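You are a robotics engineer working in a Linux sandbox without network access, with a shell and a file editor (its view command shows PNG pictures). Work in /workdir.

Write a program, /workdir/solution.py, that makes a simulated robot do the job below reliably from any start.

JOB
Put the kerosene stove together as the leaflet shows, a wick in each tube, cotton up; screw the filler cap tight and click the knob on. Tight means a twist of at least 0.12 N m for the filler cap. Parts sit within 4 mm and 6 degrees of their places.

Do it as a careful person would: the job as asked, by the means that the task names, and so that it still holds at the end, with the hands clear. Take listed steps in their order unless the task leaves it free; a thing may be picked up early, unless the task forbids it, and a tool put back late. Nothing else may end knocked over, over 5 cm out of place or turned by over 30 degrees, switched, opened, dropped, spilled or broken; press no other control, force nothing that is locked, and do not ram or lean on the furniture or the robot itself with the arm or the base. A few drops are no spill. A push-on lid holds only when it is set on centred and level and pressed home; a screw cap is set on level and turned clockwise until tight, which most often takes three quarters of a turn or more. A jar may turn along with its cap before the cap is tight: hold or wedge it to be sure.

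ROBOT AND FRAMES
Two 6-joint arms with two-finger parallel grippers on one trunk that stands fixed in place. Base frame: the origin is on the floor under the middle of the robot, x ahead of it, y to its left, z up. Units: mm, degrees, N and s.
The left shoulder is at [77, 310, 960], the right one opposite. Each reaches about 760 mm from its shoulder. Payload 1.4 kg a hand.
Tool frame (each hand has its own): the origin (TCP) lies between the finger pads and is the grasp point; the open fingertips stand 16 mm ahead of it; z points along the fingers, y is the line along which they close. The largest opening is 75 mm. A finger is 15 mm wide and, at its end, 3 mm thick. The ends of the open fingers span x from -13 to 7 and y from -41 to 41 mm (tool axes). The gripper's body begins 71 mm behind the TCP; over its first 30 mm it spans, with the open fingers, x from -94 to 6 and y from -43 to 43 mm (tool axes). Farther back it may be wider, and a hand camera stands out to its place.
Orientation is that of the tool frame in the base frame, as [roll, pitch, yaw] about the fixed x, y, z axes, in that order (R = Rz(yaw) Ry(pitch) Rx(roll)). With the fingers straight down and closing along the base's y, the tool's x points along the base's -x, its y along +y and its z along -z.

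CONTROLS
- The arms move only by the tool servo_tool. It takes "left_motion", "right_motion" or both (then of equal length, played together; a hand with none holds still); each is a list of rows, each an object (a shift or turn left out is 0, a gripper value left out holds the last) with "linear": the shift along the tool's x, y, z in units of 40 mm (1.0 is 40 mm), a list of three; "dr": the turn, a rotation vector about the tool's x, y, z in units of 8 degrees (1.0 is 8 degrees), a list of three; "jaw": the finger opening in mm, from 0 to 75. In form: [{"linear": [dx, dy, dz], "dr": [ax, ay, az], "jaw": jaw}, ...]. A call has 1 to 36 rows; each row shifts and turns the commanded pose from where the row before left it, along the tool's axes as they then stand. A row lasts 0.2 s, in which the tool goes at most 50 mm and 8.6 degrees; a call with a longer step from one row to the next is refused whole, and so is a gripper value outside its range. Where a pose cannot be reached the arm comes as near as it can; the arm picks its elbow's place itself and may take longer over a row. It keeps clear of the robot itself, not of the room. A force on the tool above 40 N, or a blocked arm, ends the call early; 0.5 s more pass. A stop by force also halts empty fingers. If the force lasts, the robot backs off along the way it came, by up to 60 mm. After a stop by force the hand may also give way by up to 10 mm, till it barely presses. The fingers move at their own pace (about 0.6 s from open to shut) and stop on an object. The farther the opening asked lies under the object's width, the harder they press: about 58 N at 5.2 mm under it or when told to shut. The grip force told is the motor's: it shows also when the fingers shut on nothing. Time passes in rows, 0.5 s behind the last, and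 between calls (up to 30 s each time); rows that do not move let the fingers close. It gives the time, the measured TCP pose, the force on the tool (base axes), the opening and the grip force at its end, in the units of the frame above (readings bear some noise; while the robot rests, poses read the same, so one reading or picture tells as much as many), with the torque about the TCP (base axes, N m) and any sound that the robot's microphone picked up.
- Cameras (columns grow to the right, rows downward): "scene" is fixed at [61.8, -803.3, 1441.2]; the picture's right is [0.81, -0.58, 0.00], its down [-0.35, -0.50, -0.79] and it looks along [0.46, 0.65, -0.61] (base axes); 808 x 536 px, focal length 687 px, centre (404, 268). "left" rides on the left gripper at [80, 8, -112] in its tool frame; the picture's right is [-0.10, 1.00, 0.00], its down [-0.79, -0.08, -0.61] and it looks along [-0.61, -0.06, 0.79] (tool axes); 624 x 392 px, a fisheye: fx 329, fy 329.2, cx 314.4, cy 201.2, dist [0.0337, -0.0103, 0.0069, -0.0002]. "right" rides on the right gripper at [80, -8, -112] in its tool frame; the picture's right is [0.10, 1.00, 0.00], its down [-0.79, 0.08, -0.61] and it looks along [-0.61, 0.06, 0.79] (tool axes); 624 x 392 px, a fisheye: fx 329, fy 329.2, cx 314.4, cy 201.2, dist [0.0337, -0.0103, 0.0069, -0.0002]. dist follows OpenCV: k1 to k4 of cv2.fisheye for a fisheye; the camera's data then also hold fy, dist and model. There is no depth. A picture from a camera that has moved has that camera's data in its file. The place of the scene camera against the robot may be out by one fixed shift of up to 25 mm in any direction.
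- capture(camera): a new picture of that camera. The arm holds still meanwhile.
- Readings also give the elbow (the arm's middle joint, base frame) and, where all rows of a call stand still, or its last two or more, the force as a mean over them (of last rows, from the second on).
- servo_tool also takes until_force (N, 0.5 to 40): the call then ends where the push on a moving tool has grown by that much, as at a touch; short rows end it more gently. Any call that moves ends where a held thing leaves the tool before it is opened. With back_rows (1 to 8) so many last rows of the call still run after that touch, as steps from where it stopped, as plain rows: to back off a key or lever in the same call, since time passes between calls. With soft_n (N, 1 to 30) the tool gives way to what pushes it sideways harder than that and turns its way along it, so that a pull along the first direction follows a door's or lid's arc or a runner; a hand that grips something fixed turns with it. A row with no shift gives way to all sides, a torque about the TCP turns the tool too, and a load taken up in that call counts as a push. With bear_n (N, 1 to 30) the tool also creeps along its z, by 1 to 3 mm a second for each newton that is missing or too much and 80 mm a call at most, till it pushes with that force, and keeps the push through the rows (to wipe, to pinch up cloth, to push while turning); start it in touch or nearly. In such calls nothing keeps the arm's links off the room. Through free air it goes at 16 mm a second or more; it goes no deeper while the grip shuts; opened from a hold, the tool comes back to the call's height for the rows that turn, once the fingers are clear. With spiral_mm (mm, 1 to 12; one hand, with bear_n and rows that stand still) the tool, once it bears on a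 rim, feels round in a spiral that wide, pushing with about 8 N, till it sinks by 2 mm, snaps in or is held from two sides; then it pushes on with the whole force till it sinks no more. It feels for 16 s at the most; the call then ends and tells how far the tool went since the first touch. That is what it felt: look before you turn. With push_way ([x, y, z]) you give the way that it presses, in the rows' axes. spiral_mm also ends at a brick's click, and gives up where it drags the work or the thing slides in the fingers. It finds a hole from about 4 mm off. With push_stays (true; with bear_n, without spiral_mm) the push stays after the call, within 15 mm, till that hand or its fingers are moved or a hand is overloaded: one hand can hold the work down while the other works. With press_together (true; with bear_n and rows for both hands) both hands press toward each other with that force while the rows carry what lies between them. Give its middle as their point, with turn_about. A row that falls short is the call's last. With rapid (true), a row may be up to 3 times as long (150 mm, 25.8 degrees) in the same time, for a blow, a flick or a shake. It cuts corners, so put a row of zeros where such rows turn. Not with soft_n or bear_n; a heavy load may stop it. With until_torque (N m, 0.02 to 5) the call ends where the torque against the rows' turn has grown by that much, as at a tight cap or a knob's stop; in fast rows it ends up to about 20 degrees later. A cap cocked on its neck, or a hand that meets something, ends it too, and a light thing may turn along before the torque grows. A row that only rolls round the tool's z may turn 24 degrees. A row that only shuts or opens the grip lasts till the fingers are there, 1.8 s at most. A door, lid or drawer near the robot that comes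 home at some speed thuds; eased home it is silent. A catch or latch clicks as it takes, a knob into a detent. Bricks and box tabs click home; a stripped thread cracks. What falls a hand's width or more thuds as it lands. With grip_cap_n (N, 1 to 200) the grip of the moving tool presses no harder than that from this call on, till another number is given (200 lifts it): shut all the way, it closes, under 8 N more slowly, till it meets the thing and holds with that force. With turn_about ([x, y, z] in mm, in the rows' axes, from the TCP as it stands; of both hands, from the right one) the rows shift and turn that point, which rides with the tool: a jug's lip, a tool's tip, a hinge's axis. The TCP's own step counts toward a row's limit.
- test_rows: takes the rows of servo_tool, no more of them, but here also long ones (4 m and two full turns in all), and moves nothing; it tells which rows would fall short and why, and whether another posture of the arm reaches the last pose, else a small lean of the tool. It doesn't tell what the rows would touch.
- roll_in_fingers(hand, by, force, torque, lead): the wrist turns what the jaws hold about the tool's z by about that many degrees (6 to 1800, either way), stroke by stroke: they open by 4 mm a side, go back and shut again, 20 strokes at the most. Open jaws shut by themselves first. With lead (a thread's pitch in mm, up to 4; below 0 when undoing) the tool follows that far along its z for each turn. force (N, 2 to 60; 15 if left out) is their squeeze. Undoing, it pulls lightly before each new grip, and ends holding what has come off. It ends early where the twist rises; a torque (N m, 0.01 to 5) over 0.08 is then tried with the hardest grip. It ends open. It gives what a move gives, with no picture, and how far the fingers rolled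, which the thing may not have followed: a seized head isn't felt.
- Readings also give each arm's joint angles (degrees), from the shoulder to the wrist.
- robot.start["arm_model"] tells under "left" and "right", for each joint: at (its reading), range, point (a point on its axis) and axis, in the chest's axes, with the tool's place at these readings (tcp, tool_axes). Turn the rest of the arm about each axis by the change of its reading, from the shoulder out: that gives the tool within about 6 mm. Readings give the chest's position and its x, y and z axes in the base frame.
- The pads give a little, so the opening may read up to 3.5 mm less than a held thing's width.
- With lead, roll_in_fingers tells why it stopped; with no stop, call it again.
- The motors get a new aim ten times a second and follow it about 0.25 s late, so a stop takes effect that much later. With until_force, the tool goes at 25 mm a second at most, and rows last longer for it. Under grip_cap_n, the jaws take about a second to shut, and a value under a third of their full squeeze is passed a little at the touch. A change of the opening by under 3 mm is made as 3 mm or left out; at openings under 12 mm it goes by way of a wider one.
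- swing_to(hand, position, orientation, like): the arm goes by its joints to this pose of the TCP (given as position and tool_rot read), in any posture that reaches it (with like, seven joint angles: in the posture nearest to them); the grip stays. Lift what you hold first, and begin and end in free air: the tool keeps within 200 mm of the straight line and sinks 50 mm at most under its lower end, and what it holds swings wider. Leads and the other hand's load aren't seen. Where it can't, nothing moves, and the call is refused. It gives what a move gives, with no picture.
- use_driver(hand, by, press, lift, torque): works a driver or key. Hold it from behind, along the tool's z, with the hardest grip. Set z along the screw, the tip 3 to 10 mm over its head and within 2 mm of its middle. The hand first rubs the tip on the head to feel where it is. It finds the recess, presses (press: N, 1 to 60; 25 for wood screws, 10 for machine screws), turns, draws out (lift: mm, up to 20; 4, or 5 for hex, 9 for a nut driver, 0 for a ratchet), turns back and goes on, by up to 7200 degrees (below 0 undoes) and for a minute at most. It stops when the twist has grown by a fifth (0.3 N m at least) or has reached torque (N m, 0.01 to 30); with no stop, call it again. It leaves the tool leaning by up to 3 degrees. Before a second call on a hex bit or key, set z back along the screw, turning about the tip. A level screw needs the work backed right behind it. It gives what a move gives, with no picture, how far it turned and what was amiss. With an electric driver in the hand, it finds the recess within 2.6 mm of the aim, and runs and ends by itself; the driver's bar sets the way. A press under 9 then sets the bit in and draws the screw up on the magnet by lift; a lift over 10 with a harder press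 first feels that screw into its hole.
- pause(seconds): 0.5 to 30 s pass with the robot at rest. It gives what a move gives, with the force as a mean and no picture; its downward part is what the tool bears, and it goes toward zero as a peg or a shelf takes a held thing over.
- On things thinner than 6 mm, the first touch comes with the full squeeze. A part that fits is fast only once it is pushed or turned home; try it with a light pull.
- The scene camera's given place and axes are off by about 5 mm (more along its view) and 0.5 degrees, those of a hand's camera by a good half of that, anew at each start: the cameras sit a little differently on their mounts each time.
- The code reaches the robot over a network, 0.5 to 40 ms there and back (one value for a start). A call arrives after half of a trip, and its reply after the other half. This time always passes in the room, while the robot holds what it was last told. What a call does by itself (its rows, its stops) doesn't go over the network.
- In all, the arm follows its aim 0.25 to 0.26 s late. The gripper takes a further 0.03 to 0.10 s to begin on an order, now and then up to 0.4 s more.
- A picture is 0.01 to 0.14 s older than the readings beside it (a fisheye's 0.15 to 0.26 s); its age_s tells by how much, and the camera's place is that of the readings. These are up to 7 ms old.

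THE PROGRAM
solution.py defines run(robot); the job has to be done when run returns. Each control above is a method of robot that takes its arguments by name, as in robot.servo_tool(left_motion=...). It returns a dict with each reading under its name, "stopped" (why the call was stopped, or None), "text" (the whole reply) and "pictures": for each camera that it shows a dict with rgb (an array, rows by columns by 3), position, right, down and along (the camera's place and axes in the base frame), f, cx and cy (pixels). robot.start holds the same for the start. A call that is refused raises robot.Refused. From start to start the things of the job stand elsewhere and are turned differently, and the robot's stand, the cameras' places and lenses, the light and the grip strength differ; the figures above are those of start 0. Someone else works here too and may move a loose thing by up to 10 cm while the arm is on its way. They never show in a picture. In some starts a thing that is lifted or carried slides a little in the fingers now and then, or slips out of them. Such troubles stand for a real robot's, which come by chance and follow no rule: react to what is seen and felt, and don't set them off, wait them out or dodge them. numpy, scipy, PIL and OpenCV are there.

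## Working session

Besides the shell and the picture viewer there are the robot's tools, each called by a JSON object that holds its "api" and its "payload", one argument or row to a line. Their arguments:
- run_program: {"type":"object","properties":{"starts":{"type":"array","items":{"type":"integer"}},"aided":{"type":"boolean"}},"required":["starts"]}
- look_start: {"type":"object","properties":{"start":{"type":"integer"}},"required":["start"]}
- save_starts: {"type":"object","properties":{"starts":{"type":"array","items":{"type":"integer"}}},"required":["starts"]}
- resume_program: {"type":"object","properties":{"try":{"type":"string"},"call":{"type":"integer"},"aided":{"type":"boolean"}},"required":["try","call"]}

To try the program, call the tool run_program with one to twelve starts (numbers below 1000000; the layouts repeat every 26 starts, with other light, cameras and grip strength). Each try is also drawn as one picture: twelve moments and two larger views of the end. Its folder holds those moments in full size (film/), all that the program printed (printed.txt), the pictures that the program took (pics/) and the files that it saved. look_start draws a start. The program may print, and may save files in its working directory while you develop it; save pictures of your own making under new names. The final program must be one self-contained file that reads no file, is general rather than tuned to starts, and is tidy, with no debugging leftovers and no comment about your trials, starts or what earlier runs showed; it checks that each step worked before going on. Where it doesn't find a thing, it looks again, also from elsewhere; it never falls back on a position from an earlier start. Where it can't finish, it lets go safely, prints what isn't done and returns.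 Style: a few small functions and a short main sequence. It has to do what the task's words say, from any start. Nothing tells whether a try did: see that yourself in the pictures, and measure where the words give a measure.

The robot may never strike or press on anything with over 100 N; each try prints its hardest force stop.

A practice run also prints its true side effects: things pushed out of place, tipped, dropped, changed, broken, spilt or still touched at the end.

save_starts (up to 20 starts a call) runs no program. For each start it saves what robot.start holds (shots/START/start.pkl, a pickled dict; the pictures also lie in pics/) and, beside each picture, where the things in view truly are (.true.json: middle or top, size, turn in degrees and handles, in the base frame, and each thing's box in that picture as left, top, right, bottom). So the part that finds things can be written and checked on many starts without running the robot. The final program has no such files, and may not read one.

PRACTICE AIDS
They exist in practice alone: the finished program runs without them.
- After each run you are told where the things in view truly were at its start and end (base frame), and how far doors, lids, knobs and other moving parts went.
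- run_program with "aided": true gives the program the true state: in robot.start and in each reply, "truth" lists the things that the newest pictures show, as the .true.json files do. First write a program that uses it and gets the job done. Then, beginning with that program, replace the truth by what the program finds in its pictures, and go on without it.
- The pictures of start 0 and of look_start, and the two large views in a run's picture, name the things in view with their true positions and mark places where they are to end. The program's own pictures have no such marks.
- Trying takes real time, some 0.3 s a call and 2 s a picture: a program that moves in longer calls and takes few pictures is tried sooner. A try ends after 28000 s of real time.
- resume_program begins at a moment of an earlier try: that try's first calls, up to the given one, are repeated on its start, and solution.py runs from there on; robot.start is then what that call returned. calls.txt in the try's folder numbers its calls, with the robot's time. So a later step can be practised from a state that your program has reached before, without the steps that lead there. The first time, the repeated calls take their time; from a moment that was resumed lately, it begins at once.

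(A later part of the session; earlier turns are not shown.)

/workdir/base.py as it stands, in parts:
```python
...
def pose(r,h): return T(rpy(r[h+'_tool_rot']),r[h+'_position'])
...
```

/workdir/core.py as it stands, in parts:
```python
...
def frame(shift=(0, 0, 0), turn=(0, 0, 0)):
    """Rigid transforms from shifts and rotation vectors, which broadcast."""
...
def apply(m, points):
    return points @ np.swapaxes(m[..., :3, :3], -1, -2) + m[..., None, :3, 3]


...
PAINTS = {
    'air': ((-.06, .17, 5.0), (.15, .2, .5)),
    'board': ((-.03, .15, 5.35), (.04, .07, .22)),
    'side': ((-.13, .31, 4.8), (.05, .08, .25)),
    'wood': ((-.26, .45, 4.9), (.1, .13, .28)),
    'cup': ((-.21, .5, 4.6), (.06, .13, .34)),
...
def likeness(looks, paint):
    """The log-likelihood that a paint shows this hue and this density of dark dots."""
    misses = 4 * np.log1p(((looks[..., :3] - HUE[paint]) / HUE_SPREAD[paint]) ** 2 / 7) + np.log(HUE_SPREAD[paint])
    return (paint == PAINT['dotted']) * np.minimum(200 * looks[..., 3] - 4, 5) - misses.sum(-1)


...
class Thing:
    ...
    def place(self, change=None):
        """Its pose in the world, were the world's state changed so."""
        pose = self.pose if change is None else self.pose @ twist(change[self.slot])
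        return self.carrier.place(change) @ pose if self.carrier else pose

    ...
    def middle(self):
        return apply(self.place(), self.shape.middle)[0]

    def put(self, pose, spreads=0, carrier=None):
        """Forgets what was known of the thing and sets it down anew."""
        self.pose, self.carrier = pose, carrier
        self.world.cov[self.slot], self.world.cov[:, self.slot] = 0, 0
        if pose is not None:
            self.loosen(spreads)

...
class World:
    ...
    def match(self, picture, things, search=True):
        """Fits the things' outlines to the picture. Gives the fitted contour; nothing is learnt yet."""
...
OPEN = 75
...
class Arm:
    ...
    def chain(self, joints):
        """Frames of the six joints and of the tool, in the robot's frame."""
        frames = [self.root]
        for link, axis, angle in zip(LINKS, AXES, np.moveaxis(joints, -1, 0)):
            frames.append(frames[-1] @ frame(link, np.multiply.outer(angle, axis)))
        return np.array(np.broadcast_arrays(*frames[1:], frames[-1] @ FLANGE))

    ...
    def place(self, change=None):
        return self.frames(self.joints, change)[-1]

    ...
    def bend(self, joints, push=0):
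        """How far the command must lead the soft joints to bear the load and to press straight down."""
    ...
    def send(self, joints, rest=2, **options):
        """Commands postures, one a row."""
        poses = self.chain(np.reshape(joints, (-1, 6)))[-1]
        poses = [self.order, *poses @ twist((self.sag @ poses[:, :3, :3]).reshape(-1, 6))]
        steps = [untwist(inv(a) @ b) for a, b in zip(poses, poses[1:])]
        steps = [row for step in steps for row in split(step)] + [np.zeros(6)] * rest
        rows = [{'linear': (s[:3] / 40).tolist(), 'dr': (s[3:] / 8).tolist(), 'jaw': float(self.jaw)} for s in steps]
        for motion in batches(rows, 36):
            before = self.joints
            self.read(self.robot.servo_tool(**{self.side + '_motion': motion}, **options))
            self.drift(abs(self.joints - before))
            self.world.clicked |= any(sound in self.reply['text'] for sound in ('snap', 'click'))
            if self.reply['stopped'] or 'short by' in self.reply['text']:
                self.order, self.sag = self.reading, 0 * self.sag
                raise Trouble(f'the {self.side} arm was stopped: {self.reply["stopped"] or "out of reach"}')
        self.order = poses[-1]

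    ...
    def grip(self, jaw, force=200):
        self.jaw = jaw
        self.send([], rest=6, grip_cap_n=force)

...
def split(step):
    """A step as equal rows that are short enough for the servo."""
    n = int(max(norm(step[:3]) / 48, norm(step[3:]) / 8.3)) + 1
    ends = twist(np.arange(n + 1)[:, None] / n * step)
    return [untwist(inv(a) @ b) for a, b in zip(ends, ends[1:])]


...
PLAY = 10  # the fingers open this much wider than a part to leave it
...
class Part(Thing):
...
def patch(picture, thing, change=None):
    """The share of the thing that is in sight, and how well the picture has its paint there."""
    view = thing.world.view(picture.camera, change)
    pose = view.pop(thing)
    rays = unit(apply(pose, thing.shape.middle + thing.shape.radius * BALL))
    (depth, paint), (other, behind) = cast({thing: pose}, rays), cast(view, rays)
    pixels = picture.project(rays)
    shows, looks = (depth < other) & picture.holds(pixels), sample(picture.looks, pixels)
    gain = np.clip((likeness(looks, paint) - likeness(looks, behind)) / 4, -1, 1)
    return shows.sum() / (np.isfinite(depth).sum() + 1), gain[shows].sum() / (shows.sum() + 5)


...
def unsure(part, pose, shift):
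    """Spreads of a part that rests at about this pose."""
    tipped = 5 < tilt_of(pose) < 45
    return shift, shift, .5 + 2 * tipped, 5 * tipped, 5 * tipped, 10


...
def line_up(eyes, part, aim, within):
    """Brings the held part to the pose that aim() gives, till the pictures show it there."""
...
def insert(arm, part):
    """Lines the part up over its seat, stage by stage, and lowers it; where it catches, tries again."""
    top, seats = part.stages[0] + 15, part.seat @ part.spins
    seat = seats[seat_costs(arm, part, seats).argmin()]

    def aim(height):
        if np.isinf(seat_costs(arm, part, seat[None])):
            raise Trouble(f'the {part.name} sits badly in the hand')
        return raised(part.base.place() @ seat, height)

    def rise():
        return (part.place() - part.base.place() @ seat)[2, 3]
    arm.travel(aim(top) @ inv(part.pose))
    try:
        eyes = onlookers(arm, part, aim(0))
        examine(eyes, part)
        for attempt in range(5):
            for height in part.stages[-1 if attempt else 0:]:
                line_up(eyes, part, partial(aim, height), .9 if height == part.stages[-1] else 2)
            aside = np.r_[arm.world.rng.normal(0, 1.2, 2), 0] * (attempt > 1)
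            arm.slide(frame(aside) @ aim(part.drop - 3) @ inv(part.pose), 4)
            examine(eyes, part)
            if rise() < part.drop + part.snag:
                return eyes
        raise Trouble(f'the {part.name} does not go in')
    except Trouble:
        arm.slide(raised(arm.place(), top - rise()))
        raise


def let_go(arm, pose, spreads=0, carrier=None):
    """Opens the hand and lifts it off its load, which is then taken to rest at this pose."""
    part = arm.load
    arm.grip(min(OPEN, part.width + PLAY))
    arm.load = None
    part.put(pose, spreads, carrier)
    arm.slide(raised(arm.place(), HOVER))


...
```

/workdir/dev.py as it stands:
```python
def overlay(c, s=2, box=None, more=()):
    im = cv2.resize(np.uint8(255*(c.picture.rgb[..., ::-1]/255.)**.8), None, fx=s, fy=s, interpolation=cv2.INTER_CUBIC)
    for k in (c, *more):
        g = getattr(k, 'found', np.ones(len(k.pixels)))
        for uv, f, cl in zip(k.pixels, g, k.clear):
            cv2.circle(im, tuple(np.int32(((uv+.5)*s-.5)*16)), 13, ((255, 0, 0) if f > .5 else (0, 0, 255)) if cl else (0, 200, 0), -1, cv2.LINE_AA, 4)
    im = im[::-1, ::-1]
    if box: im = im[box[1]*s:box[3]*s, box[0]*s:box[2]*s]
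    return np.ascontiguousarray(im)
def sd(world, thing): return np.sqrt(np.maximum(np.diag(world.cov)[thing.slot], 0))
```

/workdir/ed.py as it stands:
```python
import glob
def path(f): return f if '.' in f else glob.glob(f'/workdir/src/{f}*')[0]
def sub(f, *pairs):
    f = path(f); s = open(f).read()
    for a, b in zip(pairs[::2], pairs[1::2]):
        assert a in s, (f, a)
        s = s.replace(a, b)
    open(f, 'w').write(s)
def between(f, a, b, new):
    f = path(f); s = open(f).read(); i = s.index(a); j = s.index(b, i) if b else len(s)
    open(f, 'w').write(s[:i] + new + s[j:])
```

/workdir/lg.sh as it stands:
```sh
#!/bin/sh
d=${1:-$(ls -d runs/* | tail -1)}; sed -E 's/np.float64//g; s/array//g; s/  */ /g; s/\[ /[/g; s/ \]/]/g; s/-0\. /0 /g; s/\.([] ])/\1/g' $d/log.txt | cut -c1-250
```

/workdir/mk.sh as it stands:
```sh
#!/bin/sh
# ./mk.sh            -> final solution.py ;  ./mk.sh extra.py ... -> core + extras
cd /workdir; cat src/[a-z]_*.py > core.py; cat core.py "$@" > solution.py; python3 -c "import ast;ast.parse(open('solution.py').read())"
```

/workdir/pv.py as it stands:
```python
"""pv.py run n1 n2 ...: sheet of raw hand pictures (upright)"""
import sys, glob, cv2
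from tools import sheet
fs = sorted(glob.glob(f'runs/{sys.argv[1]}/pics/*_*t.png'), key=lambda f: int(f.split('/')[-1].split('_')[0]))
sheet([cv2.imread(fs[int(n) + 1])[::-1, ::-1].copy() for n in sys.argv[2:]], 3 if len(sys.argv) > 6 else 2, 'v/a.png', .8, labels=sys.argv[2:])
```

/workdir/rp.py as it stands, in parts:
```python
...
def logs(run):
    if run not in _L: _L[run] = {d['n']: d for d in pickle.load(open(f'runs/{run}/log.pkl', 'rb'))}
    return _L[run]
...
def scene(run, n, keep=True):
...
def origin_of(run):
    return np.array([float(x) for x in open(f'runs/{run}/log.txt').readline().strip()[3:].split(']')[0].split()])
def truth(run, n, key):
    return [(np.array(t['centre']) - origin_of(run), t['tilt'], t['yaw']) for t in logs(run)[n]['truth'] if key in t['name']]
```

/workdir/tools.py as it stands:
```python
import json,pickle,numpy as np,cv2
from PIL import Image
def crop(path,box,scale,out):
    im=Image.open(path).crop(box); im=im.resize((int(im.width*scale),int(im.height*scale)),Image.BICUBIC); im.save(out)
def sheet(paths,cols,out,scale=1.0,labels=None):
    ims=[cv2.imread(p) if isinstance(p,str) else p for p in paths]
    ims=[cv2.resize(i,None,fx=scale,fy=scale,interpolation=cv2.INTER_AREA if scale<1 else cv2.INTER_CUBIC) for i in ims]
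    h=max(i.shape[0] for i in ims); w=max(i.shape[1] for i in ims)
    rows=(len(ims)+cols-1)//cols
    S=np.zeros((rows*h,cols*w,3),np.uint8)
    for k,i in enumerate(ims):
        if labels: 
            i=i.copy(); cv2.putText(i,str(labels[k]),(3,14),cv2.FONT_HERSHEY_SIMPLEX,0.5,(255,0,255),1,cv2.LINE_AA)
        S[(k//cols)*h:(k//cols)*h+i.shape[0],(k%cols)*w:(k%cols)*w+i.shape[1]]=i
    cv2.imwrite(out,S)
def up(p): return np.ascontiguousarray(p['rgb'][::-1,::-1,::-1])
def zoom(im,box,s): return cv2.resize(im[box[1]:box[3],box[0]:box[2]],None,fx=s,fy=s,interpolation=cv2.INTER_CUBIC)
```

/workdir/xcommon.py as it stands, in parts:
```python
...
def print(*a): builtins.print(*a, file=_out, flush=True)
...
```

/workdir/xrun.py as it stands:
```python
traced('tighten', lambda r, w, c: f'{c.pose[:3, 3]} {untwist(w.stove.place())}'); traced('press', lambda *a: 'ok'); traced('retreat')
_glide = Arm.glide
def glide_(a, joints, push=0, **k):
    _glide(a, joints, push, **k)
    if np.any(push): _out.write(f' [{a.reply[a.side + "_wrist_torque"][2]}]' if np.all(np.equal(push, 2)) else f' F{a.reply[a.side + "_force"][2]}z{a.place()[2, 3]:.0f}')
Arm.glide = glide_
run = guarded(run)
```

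```bash
cd /workdir && cp -r src src_036 && python3 - <<'E'
from ed import *
sub('f_find','''    gain = np.clip((likeness(looks, paint) - likeness(looks, behind)) / 4, -1, 1)
''','''    rival = np.maximum(likeness(looks, behind), likeness(looks[:, None], np.arange(len(PAINTS))).max(1) - 4.5)
    gain = np.clip((likeness(looks, paint) - rival) / 4, -1, 1)
''')
sub('h_move','''            if rise() < part.drop + part.snag:
                return eyes
''','''            if rise() < part.drop + part.snag:
                if not part.drop and norm((part.place() - aim(0))[:2, 3]) > 1.2:
                    line_up(eyes, part, partial(aim, .5), .8)
                return eyes
''','''    """Opens the hand and lifts it off its load, which is then taken to rest at this pose."""
    part = arm.load
    arm.grip(min(OPEN, part.width + PLAY))
    arm.load = None
    part.put(pose, spreads, carrier)
''','''    """Leaves the load's weight to what it rests on, at this pose; then opens the hand and lifts it off."""
    part, arm.load = arm.load, None
    part.put(pose, spreads, carrier)
    arm.send(arm.joints)
    arm.grip(min(OPEN, part.width + PLAY))
''')
sub('e_arm','''                self.order, self.sag = self.reading, 0 * self.sag
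''','''                lead = 0 if self.reply['stopped'] else self.bend(self.joints)
                self.order, self.sag = self.chain(self.joints + lead)[-1], 0 * self.sag
''')
E
./mk.sh; grep -n "sag" src/*.py | cut -c1-160; ./lg.sh runs/036_start105 | grep -B4 -A6 'not where' | cut -c1-150
```

```text
src/e_arm.py:36:        self.order, self.jaw, self.load, self.sag = self.reading, OPEN, None, np.zeros((2, 3))
src/e_arm.py:133:        poses = [self.order, *poses @ twist((self.sag @ poses[:, :3, :3]).reshape(-1, 6))]
src/e_arm.py:144:                self.order, self.sag = self.chain(self.joints + lead)[-1], 0 * self.sag
src/e_arm.py:218:            self.sag = np.clip(self.sag + .5 * (k > 0) * miss, -SAG, SAG)
> plan c34 filler cap
< plan 16.0s left pick(yaw -70 lean 10) place(yaw -40 lean 10) pad [0 0 12] w 29.0+16 final True [-89.1 28.6 90]
> pick c34 filler cap left
 p16 c37 l filler cap 0.04 0.73* d [54.7 -0.3 0.4 0 0 -0] at [-169.4 -22.2 9.4] true[0.4 0.2 -0.4] t0/0
PRINT the filler cap is not where it was; trying again
> retreat c39
> survey c44
 p17 identify filler cap 1.11 [-169.4 -22.5 9.4] true[0.4 0.5 -0.4] t0/0
 p18 identify filler cap 0.99 [-169.2 -23 9] true[0.2 1 0] t0/0
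< survey 29.1s filler+
> plan c49 filler cap
```

```bash
cd /workdir && ./mk.sh dev.py xlog.py xrun.py
cat > fin.sh <<'E'
#!/bin/sh
# retries, end state and true sleeve offsets of runs
for d in "$@"; do echo "== ${d#runs/} $(./lg.sh $d | tail -1)"; ./lg.sh $d | grep 'PRINT\|Error' | cut -c1-150
./lg.sh $d | awk '/^> seated/{n=$4} /^ p[0-9]+/{last=$0} /^< seated/&&n~/inner|flame|outer|heat|pan/{k=split(last,a,"at "); gsub(/[][]|true/," ",a[k]); split(a[k],v," "); printf "%s(%.1f,%.1f) ", n, v[1]+v[4], v[2]+v[5]} END{print ""}'; done
E
chmod +x fin.sh; ./fin.sh runs/036_start166
```

```text
== 036_start166 END 2993s cpu 369s calls 703 pics 256
inner(3.1,0.3) flame(3.8,1.4) outer(2.4,0.5) heat(1.3,0.3) pan(2.4,-1.1) 
```

{"api": "run_program", "payload": {
  "starts": [208,210,211,213,215,219,228,232],
  "aided": true
}}

```text
start 208: the program ran to its end; ended at 1774 s after 764 calls; force stops 0; side effects: none; picture: runs/038_start208/film.png
truly, at the start (base frame, mm): stove wick middle [425.0, 205.0, 778.0], turned -90.0 degrees; stove wick middle [425.0, 167.0, 778.0], turned -90.0 degrees; stove wick middle [425.0, 129.0, 778.0], turned -90.0 degrees; stove wick middle [425.0, 91.0, 778.0], turned -90.0 degrees; stove wick middle [425.0, 53.0, 778.0], turned -90.0 degrees; stove wick middle [425.0, 15.0, 778.0], turned -90.0 degrees; stove wick middle [425.0, -23.0, 778.0], turned -90.0 degrees; stove wick middle [425.0, -61.0, 778.0], turned -90.0 degrees; inner burner sleeve middle [598.0, -541.0, 796.0], turned 82.0 degrees; outer burner sleeve middle [393.0, -440.0, 800.0], turned -47.0 degrees; heat shield middle [697.0, -401.0, 808.0], turned 84.0 degrees; flame spreader middle [393.0, -289.0, 766.0], turned -89.0 degrees;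 pan support middle [590.0, 125.0, 765.0], turned -90.0 degrees; filler cap middle [377.0, -50.0, 761.0], turned -49.0 degrees; lever knob middle [408.0, -106.0, 763.0], turned 103.0 degrees; cream work board middle [540.0, -130.0, 753.0], turned -90.0 degrees
truly, at the end (base frame, mm): outer burner sleeve middle [584.0, -130.0, 875.0], turned 52.0 degrees; heat shield middle [585.0, -129.0, 883.0], turned 114.0 degrees; flame spreader middle [585.0, -130.0, 921.0], turned -100.0 degrees; pan support middle [585.0, -130.0, 960.0], turned -90.0 degrees; filler cap middle [495.0, -101.0, 845.0], turned -130.0 degrees; lever knob middle [476.0, -185.0, 832.0], turned -100.0 degrees

start 210: the program ran to its end; ended at 1670 s after 722 calls; force stops 0; side effects: none; picture: runs/038_start210/film.png
truly, at the start (base frame, mm): stove wick middle [375.0, 305.0, 778.0], turned -90.0 degrees; stove wick middle [375.0, 267.0, 778.0], turned -90.0 degrees; stove wick middle [375.0, 229.0, 778.0], turned -90.0 degrees; stove wick middle [375.0, 191.0, 778.0], turned -90.0 degrees; stove wick middle [375.0, 153.0, 778.0], turned -90.0 degrees; stove wick middle [375.0, 115.0, 778.0], turned -90.0 degrees; stove wick middle [375.0, 77.0, 778.0], turned -90.0 degrees; stove wick middle [375.0, 39.0, 778.0], turned -90.0 degrees; inner burner sleeve middle [422.0, -442.0, 796.0], turned 32.0 degrees; outer burner sleeve middle [405.0, -315.0, 800.0], turned -90.0 degrees; heat shield middle [648.0, -264.0, 808.0], turned -26.0 degrees; flame spreader middle [355.0, -199.0, 766.0], turned 56.0 degrees; pan support middle [530.0, 242.0, 765.0], turned -166.0 degrees; filler cap middle [327.0, 177.0, 761.0], turned 69.0 degrees; lever knob middle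 [363.0, -43.0, 763.0], turned 88.0 degrees; cream work board middle [490.0, -30.0, 753.0], turned -90.0 degrees
truly, at the end (base frame, mm): stove wick middle [571.0, -14.0, 853.0], turned -130.0 degrees; inner burner sleeve middle [535.0, -30.0, 871.0], turned 92.0 degrees; outer burner sleeve middle [534.0, -30.0, 875.0], turned 1.0 degrees; heat shield middle [535.0, -29.0, 883.0], turned 15.0 degrees; flame spreader middle [534.0, -29.0, 921.0], turned 37.0 degrees; pan support middle [535.0, -29.0, 960.0], turned 150.0 degrees; filler cap middle [445.0, -1.0, 845.0], turned 29.0 degrees; lever knob middle [426.0, -85.0, 832.0], turned -93.0 degrees

start 211: the program ran to its end; ended at 1713 s after 740 calls; force stops 0; side effects: none; picture: runs/038_start211/film.png
truly, at the start (base frame, mm): stove wick middle [375.0, 305.0, 778.0], turned -90.0 degrees; stove wick middle [375.0, 267.0, 778.0], turned -90.0 degrees; stove wick middle [375.0, 229.0, 778.0], turned -90.0 degrees; stove wick middle [375.0, 191.0, 778.0], turned -90.0 degrees; stove wick middle [375.0, 153.0, 778.0], turned -90.0 degrees; stove wick middle [375.0, 115.0, 778.0], turned -90.0 degrees; stove wick middle [375.0, 77.0, 778.0], turned -90.0 degrees; stove wick middle [375.0, 39.0, 778.0], turned -90.0 degrees; inner burner sleeve middle [539.0, -438.0, 796.0], turned -87.0 degrees; outer burner sleeve middle [397.0, -347.0, 800.0], turned 85.0 degrees; heat shield middle [672.0, -257.0, 807.0], turned -150.0 degrees; flame spreader middle [440.0, -197.0, 766.0], turned -81.0 degrees; pan support middle [567.0, 278.0, 765.0], turned 13.0 degrees; filler cap middle [331.0, -34.0, 761.0], turned -13.0 degrees; lever knob middle [293.0, -221.0, 754.0],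 turned -180.0 degrees; cream work board middle [490.0, -30.0, 753.0], turned -90.0 degrees
truly, at the end (base frame, mm): stove wick middle [572.0, -15.0, 853.0], turned -131.0 degrees; inner burner sleeve middle [534.0, -31.0, 871.0], turned -48.0 degrees; outer burner sleeve middle [534.0, -29.0, 875.0], turned 175.0 degrees; heat shield middle [535.0, -30.0, 883.0], turned -130.0 degrees; flame spreader middle [533.0, -31.0, 921.0], turned -82.0 degrees; pan support middle [535.0, -30.0, 960.0], turned 30.0 degrees; filler cap middle [446.0, -1.0, 845.0], turned -4.0 degrees; lever knob middle [426.0, -85.0, 832.0], turned -175.0 degrees

start 213: the program ran to its end; ended at 1813 s after 786 calls; force stops 0; side effects: none; picture: runs/038_start213/film.png
truly, at the start (base frame, mm): stove wick middle [375.0, 255.0, 778.0], turned -90.0 degrees; stove wick middle [375.0, 217.0, 778.0], turned -90.0 degrees; stove wick middle [375.0, 179.0, 778.0], turned -90.0 degrees; stove wick middle [375.0, 141.0, 778.0], turned -90.0 degrees; stove wick middle [375.0, 103.0, 778.0], turned -90.0 degrees; stove wick middle [375.0, 65.0, 778.0], turned -90.0 degrees; stove wick middle [375.0, 27.0, 778.0], turned -90.0 degrees; stove wick middle [375.0, -11.0, 778.0], turned -90.0 degrees; inner burner sleeve middle [653.0, -245.0, 796.0], turned 84.0 degrees; outer burner sleeve middle [340.0, -362.0, 800.0], turned 86.0 degrees; heat shield middle [624.0, -414.0, 808.0], turned 179.0 degrees; flame spreader middle [479.0, -263.0, 766.0], turned -46.0 degrees; pan support middle [537.0, 259.0, 765.0], turned -173.0 degrees; filler cap middle [331.0, -228.0, 761.0], turned 127.0 degrees; lever knob middle [418.0, 91.0, 763.0], turned 80.0 degrees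; cream work board middle [490.0, -80.0, 753.0], turned -90.0 degrees
truly, at the end (base frame, mm): stove wick middle [572.0, -65.0, 853.0], turned -148.0 degrees; inner burner sleeve middle [535.0, -80.0, 871.0], turned 104.0 degrees; outer burner sleeve middle [534.0, -80.0, 875.0], turned -173.0 degrees; heat shield middle [534.0, -80.0, 883.0], turned -131.0 degrees; flame spreader middle [535.0, -80.0, 921.0], turned -16.0 degrees; pan support middle [535.0, -79.0, 960.0], turned 150.0 degrees; filler cap middle [445.0, -51.0, 845.0], turned 97.0 degrees; lever knob middle [426.0, -136.0, 832.0], turned -113.0 degrees

start 215: the program ran to its end; ended at 1780 s after 780 calls; force stops 0; side effects: none; picture: runs/038_start215/film.png
truly, at the start (base frame, mm): stove wick middle [375.0, 305.0, 778.0], turned -90.0 degrees; stove wick middle [375.0, 267.0, 778.0], turned -90.0 degrees; stove wick middle [375.0, 229.0, 778.0], turned -90.0 degrees; stove wick middle [375.0, 191.0, 778.0], turned -90.0 degrees; stove wick middle [375.0, 153.0, 778.0], turned -90.0 degrees; stove wick middle [375.0, 115.0, 778.0], turned -90.0 degrees; stove wick middle [375.0, 77.0, 778.0], turned -90.0 degrees; stove wick middle [375.0, 39.0, 778.0], turned -90.0 degrees; inner burner sleeve middle [333.0, -208.0, 796.0], turned -162.0 degrees; outer burner sleeve middle [547.0, -424.0, 800.0], turned 66.0 degrees; heat shield middle [565.0, -250.0, 808.0], turned -90.0 degrees; flame spreader middle [420.0, -195.0, 766.0], turned -90.0 degrees; pan support middle [522.0, 309.0, 765.0], turned -102.0 degrees; filler cap middle [304.0, 181.0, 749.0], turned -32.0 degrees; lever knob middle [390.0, -389.0, 763.0], turned -23.0 degrees; cream work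 board middle [490.0, -30.0, 753.0], turned -90.0 degrees
truly, at the end (base frame, mm): stove wick middle [518.0, -67.0, 853.0], turned -138.0 degrees; stove wick middle [570.0, -15.0, 853.0], turned -141.0 degrees; inner burner sleeve middle [534.0, -30.0, 871.0], turned 168.0 degrees; outer burner sleeve middle [534.0, -29.0, 875.0], turned 120.0 degrees; heat shield middle [533.0, -29.0, 883.0], turned -31.0 degrees; flame spreader middle [534.0, -30.0, 921.0], turned -99.0 degrees; pan support middle [533.0, -29.0, 960.0], turned -90.0 degrees; filler cap middle [444.0, -1.0, 845.0], turned -172.0 degrees; lever knob middle [425.0, -85.0, 832.0], turned 148.0 degrees

start 219: the program ran to its end; ended at 1611 s after 684 calls; force stops 0; side effects: none; picture: runs/038_start219/film.png
truly, at the start (base frame, mm): stove wick middle [275.0, 255.0, 778.0], turned -90.0 degrees; stove wick middle [275.0, 217.0, 778.0], turned -90.0 degrees; stove wick middle [275.0, 179.0, 778.0], turned -90.0 degrees; stove wick middle [275.0, 141.0, 778.0], turned -90.0 degrees; stove wick middle [275.0, 103.0, 778.0], turned -90.0 degrees; stove wick middle [275.0, 65.0, 778.0], turned -90.0 degrees; stove wick middle [275.0, 27.0, 778.0], turned -90.0 degrees; stove wick middle [275.0, -11.0, 778.0], turned -90.0 degrees; inner burner sleeve middle [430.0, -449.0, 796.0], turned 88.0 degrees; outer burner sleeve middle [246.0, -403.0, 800.0], turned 10.0 degrees; heat shield middle [529.0, -294.0, 808.0], turned -104.0 degrees; flame spreader middle [246.0, -249.0, 766.0], turned 150.0 degrees; pan support middle [446.0, 277.0, 765.0], turned 15.0 degrees; filler cap middle [247.0, -114.0, 761.0], turned -123.0 degrees; lever knob middle [360.0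, -313.0, 763.0], turned -87.0 degrees; stove tank middle [433.0, -80.0, 855.0], turned -90.0 degrees
truly, at the end (base frame, mm): stove wick middle [419.0, -117.0, 853.0], turned -131.0 degrees; stove wick middle [472.0, -64.0, 853.0], turned -170.0 degrees; inner burner sleeve middle [433.0, -81.0, 871.0], turned 147.0 degrees; outer burner sleeve middle [436.0, -78.0, 875.0], turned 131.0 degrees; heat shield middle [435.0, -80.0, 883.0], turned -64.0 degrees; flame spreader middle [434.0, -80.0, 921.0], turned 89.0 degrees; pan support middle [434.0, -79.0, 960.0], turned 30.0 degrees; filler cap middle [346.0, -50.0, 845.0], turned 136.0 degrees; lever knob middle [326.0, -134.0, 832.0], turned -67.0 degrees
the pan support is not where it was; trying again

start 228: the program ran to its end; ended at 1631 s after 729 calls; force stops 0; side effects: none; picture: runs/038_start228/film.png
truly, at the start (base frame, mm): stove wick middle [375.0, 305.0, 778.0], turned -90.0 degrees; stove wick middle [375.0, 267.0, 778.0], turned -90.0 degrees; stove wick middle [375.0, 229.0, 778.0], turned -90.0 degrees; stove wick middle [375.0, 191.0, 778.0], turned -90.0 degrees; stove wick middle [375.0, 153.0, 778.0], turned -90.0 degrees; stove wick middle [375.0, 115.0, 778.0], turned -90.0 degrees; stove wick middle [375.0, 77.0, 778.0], turned -90.0 degrees; stove wick middle [375.0, 39.0, 778.0], turned -90.0 degrees; inner burner sleeve middle [565.0, -409.0, 796.0], turned 59.0 degrees; outer burner sleeve middle [349.0, -342.0, 800.0], turned 80.0 degrees; heat shield middle [516.0, -248.0, 808.0], turned -73.0 degrees; flame spreader middle [334.0, -198.0, 766.0], turned -159.0 degrees; pan support middle [570.0, 222.0, 765.0], turned -84.0 degrees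; filler cap middle [329.0, -48.0, 761.0], turned 122.0 degrees; lever knob middle [337.0, -119.0, 763.0], turned 147.0 degrees; cream work board middle [490.0, -30.0, 753.0], turned -90.0 degrees
truly, at the end (base frame, mm): stove wick middle [551.0, -66.0, 853.0], turned -132.0 degrees; stove wick middle [572.0, -14.0, 853.0], turned -133.0 degrees; inner burner sleeve middle [534.0, -30.0, 871.0], turned 109.0 degrees; outer burner sleeve middle [535.0, -30.0, 875.0], turned 179.0 degrees; heat shield middle [536.0, -30.0, 883.0], turned -23.0 degrees; flame spreader middle [533.0, -30.0, 921.0], turned 172.0 degrees; pan support middle [535.0, -29.0, 960.0], turned -90.0 degrees; filler cap middle [446.0, 0.0, 845.0], turned 132.0 degrees; lever knob middle [427.0, -85.0, 832.0], turned 111.0 degrees

start 232: the program ran to its end; ended at 2266 s after 921 calls; force stops 0; side effects: none; picture: runs/038_start232/film.png
truly, at the start (base frame, mm): stove wick middle [325.0, 255.0, 778.0], turned -90.0 degrees; stove wick middle [325.0, 217.0, 778.0], turned -90.0 degrees; stove wick middle [325.0, 179.0, 778.0], turned -90.0 degrees; stove wick middle [325.0, 141.0, 778.0], turned -90.0 degrees; stove wick middle [325.0, 103.0, 778.0], turned -90.0 degrees; stove wick middle [325.0, 65.0, 778.0], turned -90.0 degrees; stove wick middle [325.0, 27.0, 778.0], turned -90.0 degrees; stove wick middle [325.0, -11.0, 778.0], turned -90.0 degrees; inner burner sleeve middle [514.0, -565.0, 769.0], turned 6.0 degrees; outer burner sleeve middle [388.0, -462.0, 800.0], turned 18.0 degrees; heat shield middle [584.0, -330.0, 808.0], turned -79.0 degrees; flame spreader middle [307.0, -149.0, 766.0], turned 171.0 degrees; pan support middle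 [450.0, 236.0, 765.0], turned 91.0 degrees; filler cap middle [258.0, 7.0, 755.0], turned 114.0 degrees; lever knob middle [246.0, -74.0, 754.0], turned 176.0 degrees; cream work board middle [440.0, -80.0, 753.0], turned -90.0 degrees
truly, at the end (base frame, mm): stove wick middle [522.0, -64.0, 853.0], turned -168.0 degrees; inner burner sleeve middle [485.0, -80.0, 871.0], turned 45.0 degrees; outer burner sleeve middle [483.0, -81.0, 875.0], turned 92.0 degrees; heat shield middle [486.0, -80.0, 883.0], turned -36.0 degrees; flame spreader middle [485.0, -80.0, 921.0], turned 159.0 degrees; pan support middle [485.0, -80.0, 960.0], turned 30.0 degrees; filler cap middle [396.0, -51.0, 845.0], turned -100.0 degrees; lever knob middle [376.0, -135.0, 832.0], turned 111.0 degrees
the inner sleeve is not where it was; trying again
the outer sleeve is not where it was; trying again
```

```bash
cd /workdir; ./fin.sh runs/038_*; ./lg.sh runs/038_start232 | grep -B7 -A7 'not where' | cut -c1-160
```

```text
== 038_start208 END 3080s cpu 300s calls 764 pics 265
inner(0.4,1.2) flame(0.2,0.6) outer(-0.8,0.6) heat(1.2,0.5) pan(0.6,0.5) 
== 038_start210 END 2836s cpu 288s calls 722 pics 250
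inner(0.3,0.5) flame(-0.5,0.6) outer(0.2,-0.7) heat(1.0,0.0) pan(0.0,0.2) 
== 038_start211 END 2913s cpu 345s calls 740 pics 263
inner(-0.1,-0.6) flame(-1.4,-1.2) outer(-0.7,0.4) heat(1.3,-0.8) pan(0.4,-0.6) 
== 038_start213 END 3138s cpu 325s calls 786 pics 270
inner(0.4,-0.4) flame(0.6,-0.6) outer(-0.1,-1.0) heat(0.5,-2.1) pan(-0.8,-1.6) 
== 038_start215 END 3341s cpu 336s calls 780 pics 278
inner(-1.7,0.1) flame(-1.7,-0.2) outer(-1.0,0.5) heat(-2.0,-0.4) pan(-3.1,0.1) 
== 038_start219 END 2823s cpu 305s calls 684 pics 235
PRINT the pan support is not where it was; trying again
inner(-0.9,-1.6) flame(-0.3,-0.8) outer(1.8,1.2) heat(0.7,-0.9) pan(-0.4,0.1) 
== 038_start228 END 2923s cpu 318s calls 729 pics 262
inner(0.4,-0.5) flame(-1.2,0.6) outer(1.1,-0.4) heat(2.4,-0.6) pan(1.1,1.2) 
== 038_start232 END 3812s cpu 512s calls 921 pics 301
PRINT the inner sleeve is not where it was; trying again
PRINT the outer sleeve is not where it was; trying again
inner(1.2,-1.1) flame(1.1,-0.3) outer(-1.0,-2.9) heat(2.5,-1.2) pan(0.3,-1.2) 
 p182 c559 r inner sleeve 0.46* 0.46 d [1.3 1.2 0.2 0.9 -0.9 0] at [-116 -216.4 68.1] true[0 -0.6 -1.1] t90/89
 p183 c565 r inner sleeve 0.42* 0.43 d [0 0 0 0 0 0] at [-116.2 -219.7 47.3] true[0.2 -0.3 -1.3] t91/90
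 p184 c569 r inner sleeve 0.43* 0.43 d [0 0 0 0 0 0] at [-113.5 -220.2 49.5] true[0.5 -0.8 -1.5] t90/90
> plan c573 inner sleeve
< plan 31.0s right pick(yaw -84 lean 10) place(yaw 47 lean 10) pad [0 0 76] w 58.0+16 final False [-167.2 -264.1 29.7]
> pick c573 inner sleeve right
 p185 c575 r inner sleeve 0.41 0.43* d [0.2 -3.2 -17.1 -0.1 0 0] at [-118.8 -203.4 29.6] true[1.8 -17.6 0.4] t90/90
PRINT the inner sleeve is not where it was; trying again
> retreat c577
> survey c582
 p186 identify inner sleeve 0.74 [-116.2 -222.3 29.7] true[-0.8 1.3 0.3] t90/90
 p187 identify inner sleeve 0.52 [-1.6 -5 119.5] true[-115.2 -216.8 -89.5] t90/0
< survey 16.3s inner-
> survey c586
 p188 identify inner sleeve 0.80 [-115.8 -222.2 29.7] true[-1.2 1.2 0.3] t90/90
--
 p240 c735 lr flame spreader 0.67* 0.76* 0.79 0.75 d [0 0.2 1.4 -0.3 0.3 0] at [1.3 -0.8 170.5] true[-0.2 0.5 -1.5] t0/1
< seated 4.6s True [0 0.2 1.4 -0.3 0.3 0]
> plan c736 outer sleeve
< plan 1.2s right pick(yaw -50 lean 30) place(yaw 40 lean 30) pad [0 51.5 86] w 2.7+16 final True [1.1 -0.3 75.5]
> pick c736 outer sleeve right
 p241 c738 right stove 0.14 0.14 [0 0 0 0 0 -0] [1.1 -0.3 0 0 0 -0]
 p241 c738 r outer sleeve 0.03* 0.03 d [0 0 0 0 0 -0] at [-96.7 -383.3 48.2] true[48.7 42.3 -0.2] t0/0
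PRINT the outer sleeve is not where it was; trying again
> retreat c740
> survey c745
 p242 identify outer sleeve 0.86 [-48.2 -342.5 48.1] true[0.2 1.5 -0.1] t0/0
 p243 identify outer sleeve 0.73 [-47.1 -342.5 48.1] true[-0.9 1.5 -0.1] t0/0
< survey 8.0s outer+
> plan c749 outer sleeve
< plan 0.7s right pick(yaw -30 lean 30) place(yaw 40 lean 30) pad [-1.5 51.5 88.6] w 2.7+16 final True [0.9 -0.2 75.5]
```

```bash
cd /workdir && cat > t54.py <<'E'
"""when did loose things move while not held?  t54.py run..."""
from rp import *
for run in sys.argv[1:]:
    run = run.replace('runs/', ''); L = logs(run); S = origin_of(run); last = {}
    for n in sorted(L):
        for t in L[n]['truth'] or ():
            if 'wick' in t['name'] or 'board' in t['name']: continue
            c = np.array(t['centre']) - S; key = t['name']
            if key in last and norm(c - last[key][1]) > 2.5 and abs(c[2] - last[key][1][2]) < 4 and (c[2] < 60 or 'tank' in key):
                known = [v for k, v in L[n]['things'].items() if k.split()[-1] in key and k.split()[0] in key]
                print(run[-3:], key, f'p{last[key][0]}->p{n}', last[key][1], '->', c, 'tool', L[n]['tool'][:3, 3].round(), 'jaw', L[n]['jaw'])
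            last[key] = n, c
E
python3 t54.py runs/038_* runs/036_* | cut -c1-170
```

```text
208 lever knob p17->p18 [-177.   24.   11.] -> [-174.   24.   11.] tool [-209.   79.   18.] jaw 45.0
210 lever knob p17->p18 [-172.  -13.   11.] -> [-166.  -13.   11.] tool [-211.  207.   22.] jaw 44.8
210 lever knob p18->p19 [-166.  -13.   11.] -> [-170.  -13.   11.] tool [-211.  207.   62.] jaw 28.8
213 lever knob p18->p19 [-117.  171.   11.] -> [-113.  170.   11.] tool [-205. -148.   60.] jaw 28.6
219 lever knob p23->p24 [ -75. -233.   11.] -> [ -72. -233.   11.] tool [-92. 203. 197.] jaw 74.9
219 pan support p145->p146 [ 11. 357.  13.] -> [  2. 275.  13.] tool [-161.  333.   63.] jaw 25.0
219 enamel tumbler p221->p221 [ 60. 715.  26.] -> [ 60. 810.  26.] tool [-25. 395.  64.] jaw 19.8
219 enamel tumbler p221->p222 [ 60. 810.  26.] -> [ 60. 715.  26.] tool [-88. 416. 195.] jaw 74.6
228 lever knob p25->p26 [-198.  -89.   11.] -> [-196.  -86.   11.] tool [-195.  -62.  219.] jaw 74.9
228 lever knob p46->p47 [-196.  -84.   51.] -> [-192.  -44.   51.] tool [-194.  -43.   61.] jaw 28.3
232 outer burner sleeve p13->p14 [ -97. -382.   48.] -> [ -48. -341.   48.] tool [   0. -454.  167.] jaw 75.0
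232 inner burner sleeve p183->p184 [-116. -220.   46.] -> [-113. -221.   48.] tool [-110. -250.   57.] jaw 57.0
105 filler cap p15->p16 [-188.   30.    9.] -> [-169.  -22.    9.] tool [-188.   30.   58.] jaw 44.9
105 lever knob p21->p22 [-213.  143.   11.] -> [-212.  149.   11.] tool [-171.  -21.   58.] jaw 28.7
121 lever knob p23->p24 [-212. -111.   11.] -> [-208. -111.   11.] tool [-262.  -47.  239.] jaw 75.0
155 outer burner sleeve p165->p166 [-153. -353.   48.] -> [-151. -355.   48.] tool [ -91. -245.   71.] jaw 73.8
155 inner burner sleeve p166->p167 [ -54. -209.   30.] -> [ -56. -204.   29.] tool [ -83. -248.   46.] jaw 73.8
166 lever knob p23->p24 [-190. -136.   11.] -> [-191. -141.   11.] tool [-201.  -54.   19.] jaw 45.1
166 lever knob p24->p25 [-191. -141.   11.] -> [-190. -138.   11.] tool [-202.  -55.   59.] jaw 28.9
166 lever knob p52->p53 [-192. -138.   50.] -> [-183.  -78.   51.] tool [-184.  -80.   58.] jaw 28.5
```

```bash
cd /workdir && ./lg.sh runs/036_start155 | grep -A28 '> plan c[0-9]* inner' | head -52 | cut -c1-170; python3 pv.py 036_start155 163 164 165 166 167 168
```

```text
> plan c432 inner sleeve
< plan 18.8s right pick(yaw -89 lean 0) place(yaw -54 lean 0) pad [0 0 76] w 58.0+16 final False [-183.2 -41 29.7]
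> pick c432 inner sleeve right
 p157 c434 right stove 0.00 0.00 [0 0 0 0 0 0] [0 -0.8 0 0 0 -0.1]
 p157 c434 r inner sleeve 0.48 0.49* d [0.4 0 13.9 -0.2 0 -0] at [-0.1 -495 17.4] true[-0.9 14 -0.4] t90/90
PRINT the inner sleeve is not where it was; trying again
> retreat c436
> survey c441
 p158 identify inner sleeve 0.93 [-0.7 -482 17.7] true[-0.3 1 -0.7] t90/90
 p159 identify inner sleeve 0.86 [-1.3 -482.2 17.5] true[0.3 1.2 -0.5] t90/90
< survey 11.7s inner+
> plan c445 inner sleeve
< plan 63.6s right pick(yaw -90 lean 0) place(yaw -131 lean 0) pad [-3 0 76] w 58.0+16 final False [-29.2 -187.3 29.7]
> pick c445 inner sleeve right
 p160 c447 right stove 0.00 0.00 [0 0 0 0 0 0] [0.1 -0.7 0 0 0 -0.1]
 p160 c447 r inner sleeve 0.31 0.40* d [0.4 0.7 11.5 -0.9 0.2 -0] at [0.3 -493.7 17.2] true[-1.3 12.7 -0.2] t90/90
 p161 c453 right stove 0.00 0.00 [0 0 0 0 0 0] [0.1 -0.7 0 0 0 -0.1]
 p161 c453 r inner sleeve 0.39* 0.32 d [-0.3 -0.7 -0.5 -0.5 0.1 -0] at [0 -493.2 17.4] true[-1 12.2 -0.4] t90/90
 p162 c456 right stove 0.00 0.00 [0 0 0 0 0 0] [0.1 -0.7 0 0 0 -0.1]
 p162 c456 r inner sleeve 0.38* 0.29 d [-0.2 -0.9 -1.2 -0.2 0 0] at [-0.8 -492 17.4] true[-0.2 11 -0.4] t90/90
 p163 c460 right stove 0.00 0.00 [0 0 0 0 0 0] [0.1 -0.7 0 0 0 -0.1]
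 p163 c460 r inner sleeve 0.25* 0.27 d [0 0 0 0 0 0] at [1.1 -492.5 59.9] true[-1.1 10.5 -1.9] t90/90
< pick 48.0s width 57.8 force 50.0
> set_down c460 inner sleeve right
 p164 c463 r inner sleeve 0.28* 0.30 d [0 0 0 0 0 0] at [-54.1 -218.9 70.8] true[6.1 6.9 6.2] t90/90
 p165 c469 r inner sleeve 0.30* 0.29 d [0 0 0 0 0 0] at [-58.1 -220.4 47.9] true[6.1 7.4 7.1] t89/90
> plan c476 inner sleeve
< plan 27.4s right pick(yaw 49 lean 40) place(yaw 109 lean -50) pad [0 0 76] w 58.0+16 final False [-120.2 -247.7 0]
> pick c476 inner sleeve right
 p166 c479 r inner sleeve 0.00 0.00* d [0 0 0 0 0 -0] at [-57.9 -220.8 29.7] true[3.9 11.8 0.3] t90/90
 p167 c485 right stove 0.00 0.00 [0 0 0 0 0 0] [-0.2 -0.6 0 0 0 -0.1]
 p167 c485 r inner sleeve 0.00 0.00* d [0 0 0 0 0 -0] at [-57.9 -220.8 29.7] true[1.9 16.8 -0.7] t90/90
 p168 c489 right stove 0.00 0.00 [0 0 0 0 0 0] [-0.2 -0.6 0 0 0 -0.1]
 p168 c489 r inner sleeve 0.00 0.00* d [0 0 0 0 0 -0] at [-57.9 -220.8 29.7] true[2.9 15.8 -0.7] t90/90
 p169 c492 r inner sleeve 0.32 0.45* d [0.1 0.2 0 0.5 1.9 -0] at [-56.8 -220.7 72.1] true[5.8 13.7 -3.1] t90/88
< pick 65.0s width 57.5 force 50.3
> set_down c492 inner sleeve right
 p170 c494 r inner sleeve 0.23 0.55* d [2.8 3.3 -12.8 2.2 -3.2 0.2] at [-119.3 -243.9 71.2] true[-1.7 -0.1 -2.2] t5/3
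 p171 c498 r inner sleeve 0.59* 0.64 d [-0.4 1.3 -1.1 0.9 0.1 0.1] at [-121.2 -248.5 62.3] true[-0.8 -0.5 -1.3] t4/1
 p172 c499 r inner sleeve 0.59* 0.64 d [-0.3 0.7 -0.4 0.5 0.1 0] at [-121.5 -248.6 61.9] true[-0.5 -0.4 -0.9] t4/1
 p173 c500 r inner sleeve 0.60* 0.64 d [-0.1 0.5 -0.3 0.3 0.1 0] at [-121.7 -248.6 61.7] true[-0.3 -0.4 -0.7] t4/2
 p174 c501 r inner sleeve 0.61* 0.62 d [-0.1 0.4 -0.1 0.3 0.1 0] at [-121.9 -248.6 61.6] true[-0.1 -0.4 -0.6] t4/2
> plan c504 inner sleeve
< plan 3.5s right pick(yaw 29 lean 15) place(yaw 30 lean 15) pad [0 0 76] w 58.0+16 final True [0.3 0.8 75.5]
> pick c504 inner sleeve right
 p175 c506 r inner sleeve 0.61* 0.61 d [-3 -1.6 0.1 0 0 -0] at [-122 -250.6 44.1] true[0 -0.4 -0.1] t0/0
 p176 c510 r inner sleeve 0.60* 0.60 d [-0.3 0.1 0.3 0 0 -0] at [-122.3 -250.9 44.4] true[0.3 -0.1 -0.4] t0/0
 p177 c512 r inner sleeve 0.61* 0.61 d [-0.1 0 0.1 0 0 -0] at [-122.4 -251 44.5] true[0.4 0 -0.5] t0/0
 p178 c515 r inner sleeve 0.63* 0.64 d [0.1 0 1 0 0 -0] at [-122.7 -250.3 85.4] true[0.7 0.3 -0.4] t0/0
< pick 32.4s width 58.5 force 49.8
> insert c515 inner sleeve right
 p180 c520 lr inner sleeve 0.79* 0.82* 0.80 0.82 d [0.1 0.1 0.1 0.1 -0.2 -0] at [3 3 190.6] true[-0.3 0.4 0.4] t0/1
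```

View /workdir/v/a.png

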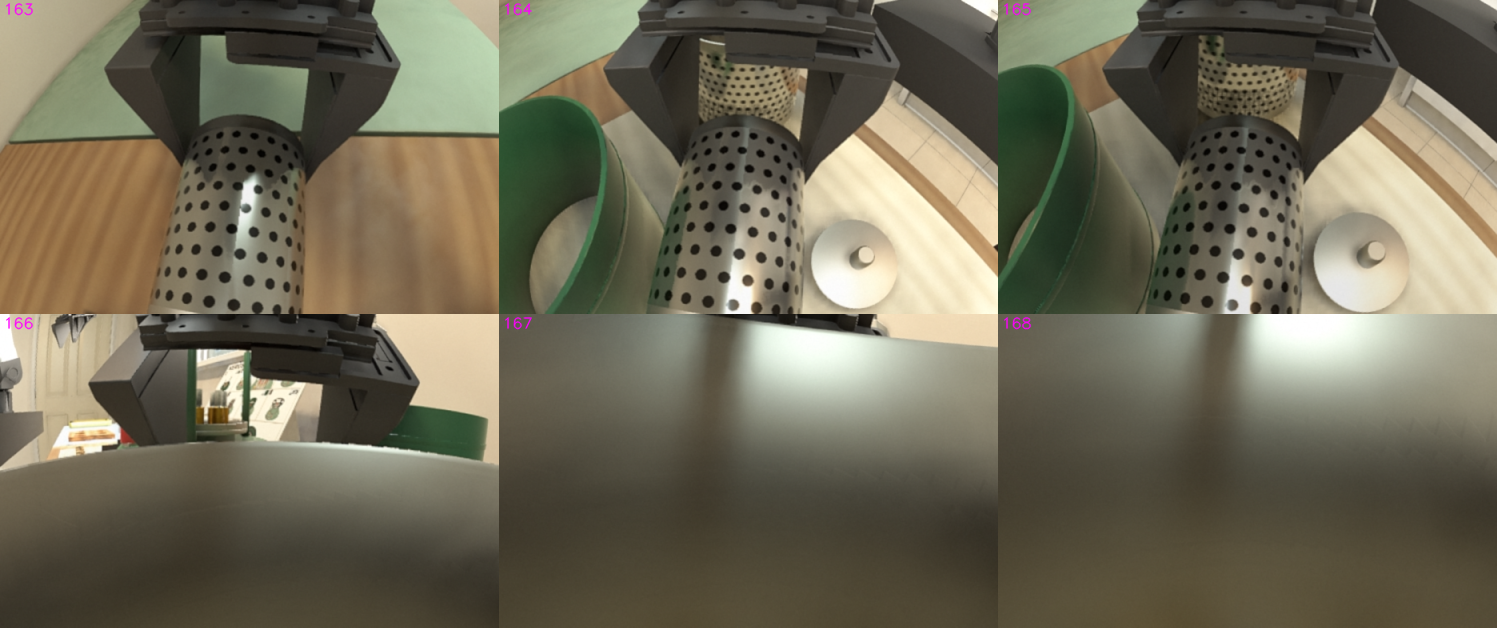

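```bash
cd /workdir && grep -n "search" src/*.py | cut -c1-140; cat > t55.py <<'E'
from rp import *
def trial(run, n, key, tk):
    pic, w, P = scene(run, n); p = P[key]; T = truth(run, n, tk)[0][0]
    pose = frame(T - p.middle()) @ p.pose
    for k in range(3):
        out = []
        for search, sp in ((False, 2), (True, 2), (True, 8)):
            p.put(pose, unsure(p, pose, sp)); c = w.match(pic, [p], search)
            out.append(f'q{c.quality:.2f} s{c.surprise:.0f} e{norm(apply(p.place(c.change), p.shape.middle)[0] - T):.0f}')
        print(run[-3:], n, *out, sep=' | ')
        if k == 0: ims.append(overlay(w.match(pic, [p], False), 1))
ims = []
for a in (('036_start155', 157), ('036_start155', 160), ('038_start232', 185)): trial(*a, 'inner', 'inner')
E
python3 t55.py
```

```text
src/c_see.py:87:    def search(self, shift, x, rng):
src/c_see.py:88:        """Cross-entropy search for the unknowns x, of unit prior, that lay the contour on the picture."""
src/d_world.py:70:    def match(self, picture, things, search=True):
src/d_world.py:77:        for reach in (None, 7, 4, 2)[not search:]:
src/d_world.py:83:                x = contour.search(shift, x, self.rng)
155 | 157 | q0.17 s2 e2 | q0.16 s9 e6 | q0.17 s1 e7
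155 | 157 | q0.17 s2 e2 | q0.15 s8 e6 | q0.17 s1 e7
155 | 157 | q0.17 s2 e2 | q0.16 s8 e5 | q0.17 s1 e7
155 | 160 | q0.34 s0 e1 | q0.34 s0 e1 | q0.39 s4 e13
155 | 160 | q0.34 s0 e1 | q0.35 s0 e1 | q0.39 s4 e13
155 | 160 | q0.34 s0 e1 | q0.34 s0 e1 | q0.39 s4 e13
232 | 185 | q0.33 s1 e2 | q0.40 s22 e9 | q0.46 s5 e18
232 | 185 | q0.33 s1 e2 | q0.39 s22 e9 | q0.46 s5 e18
232 | 185 | q0.33 s1 e2 | q0.39 s22 e9 | q0.46 s5 e18
```

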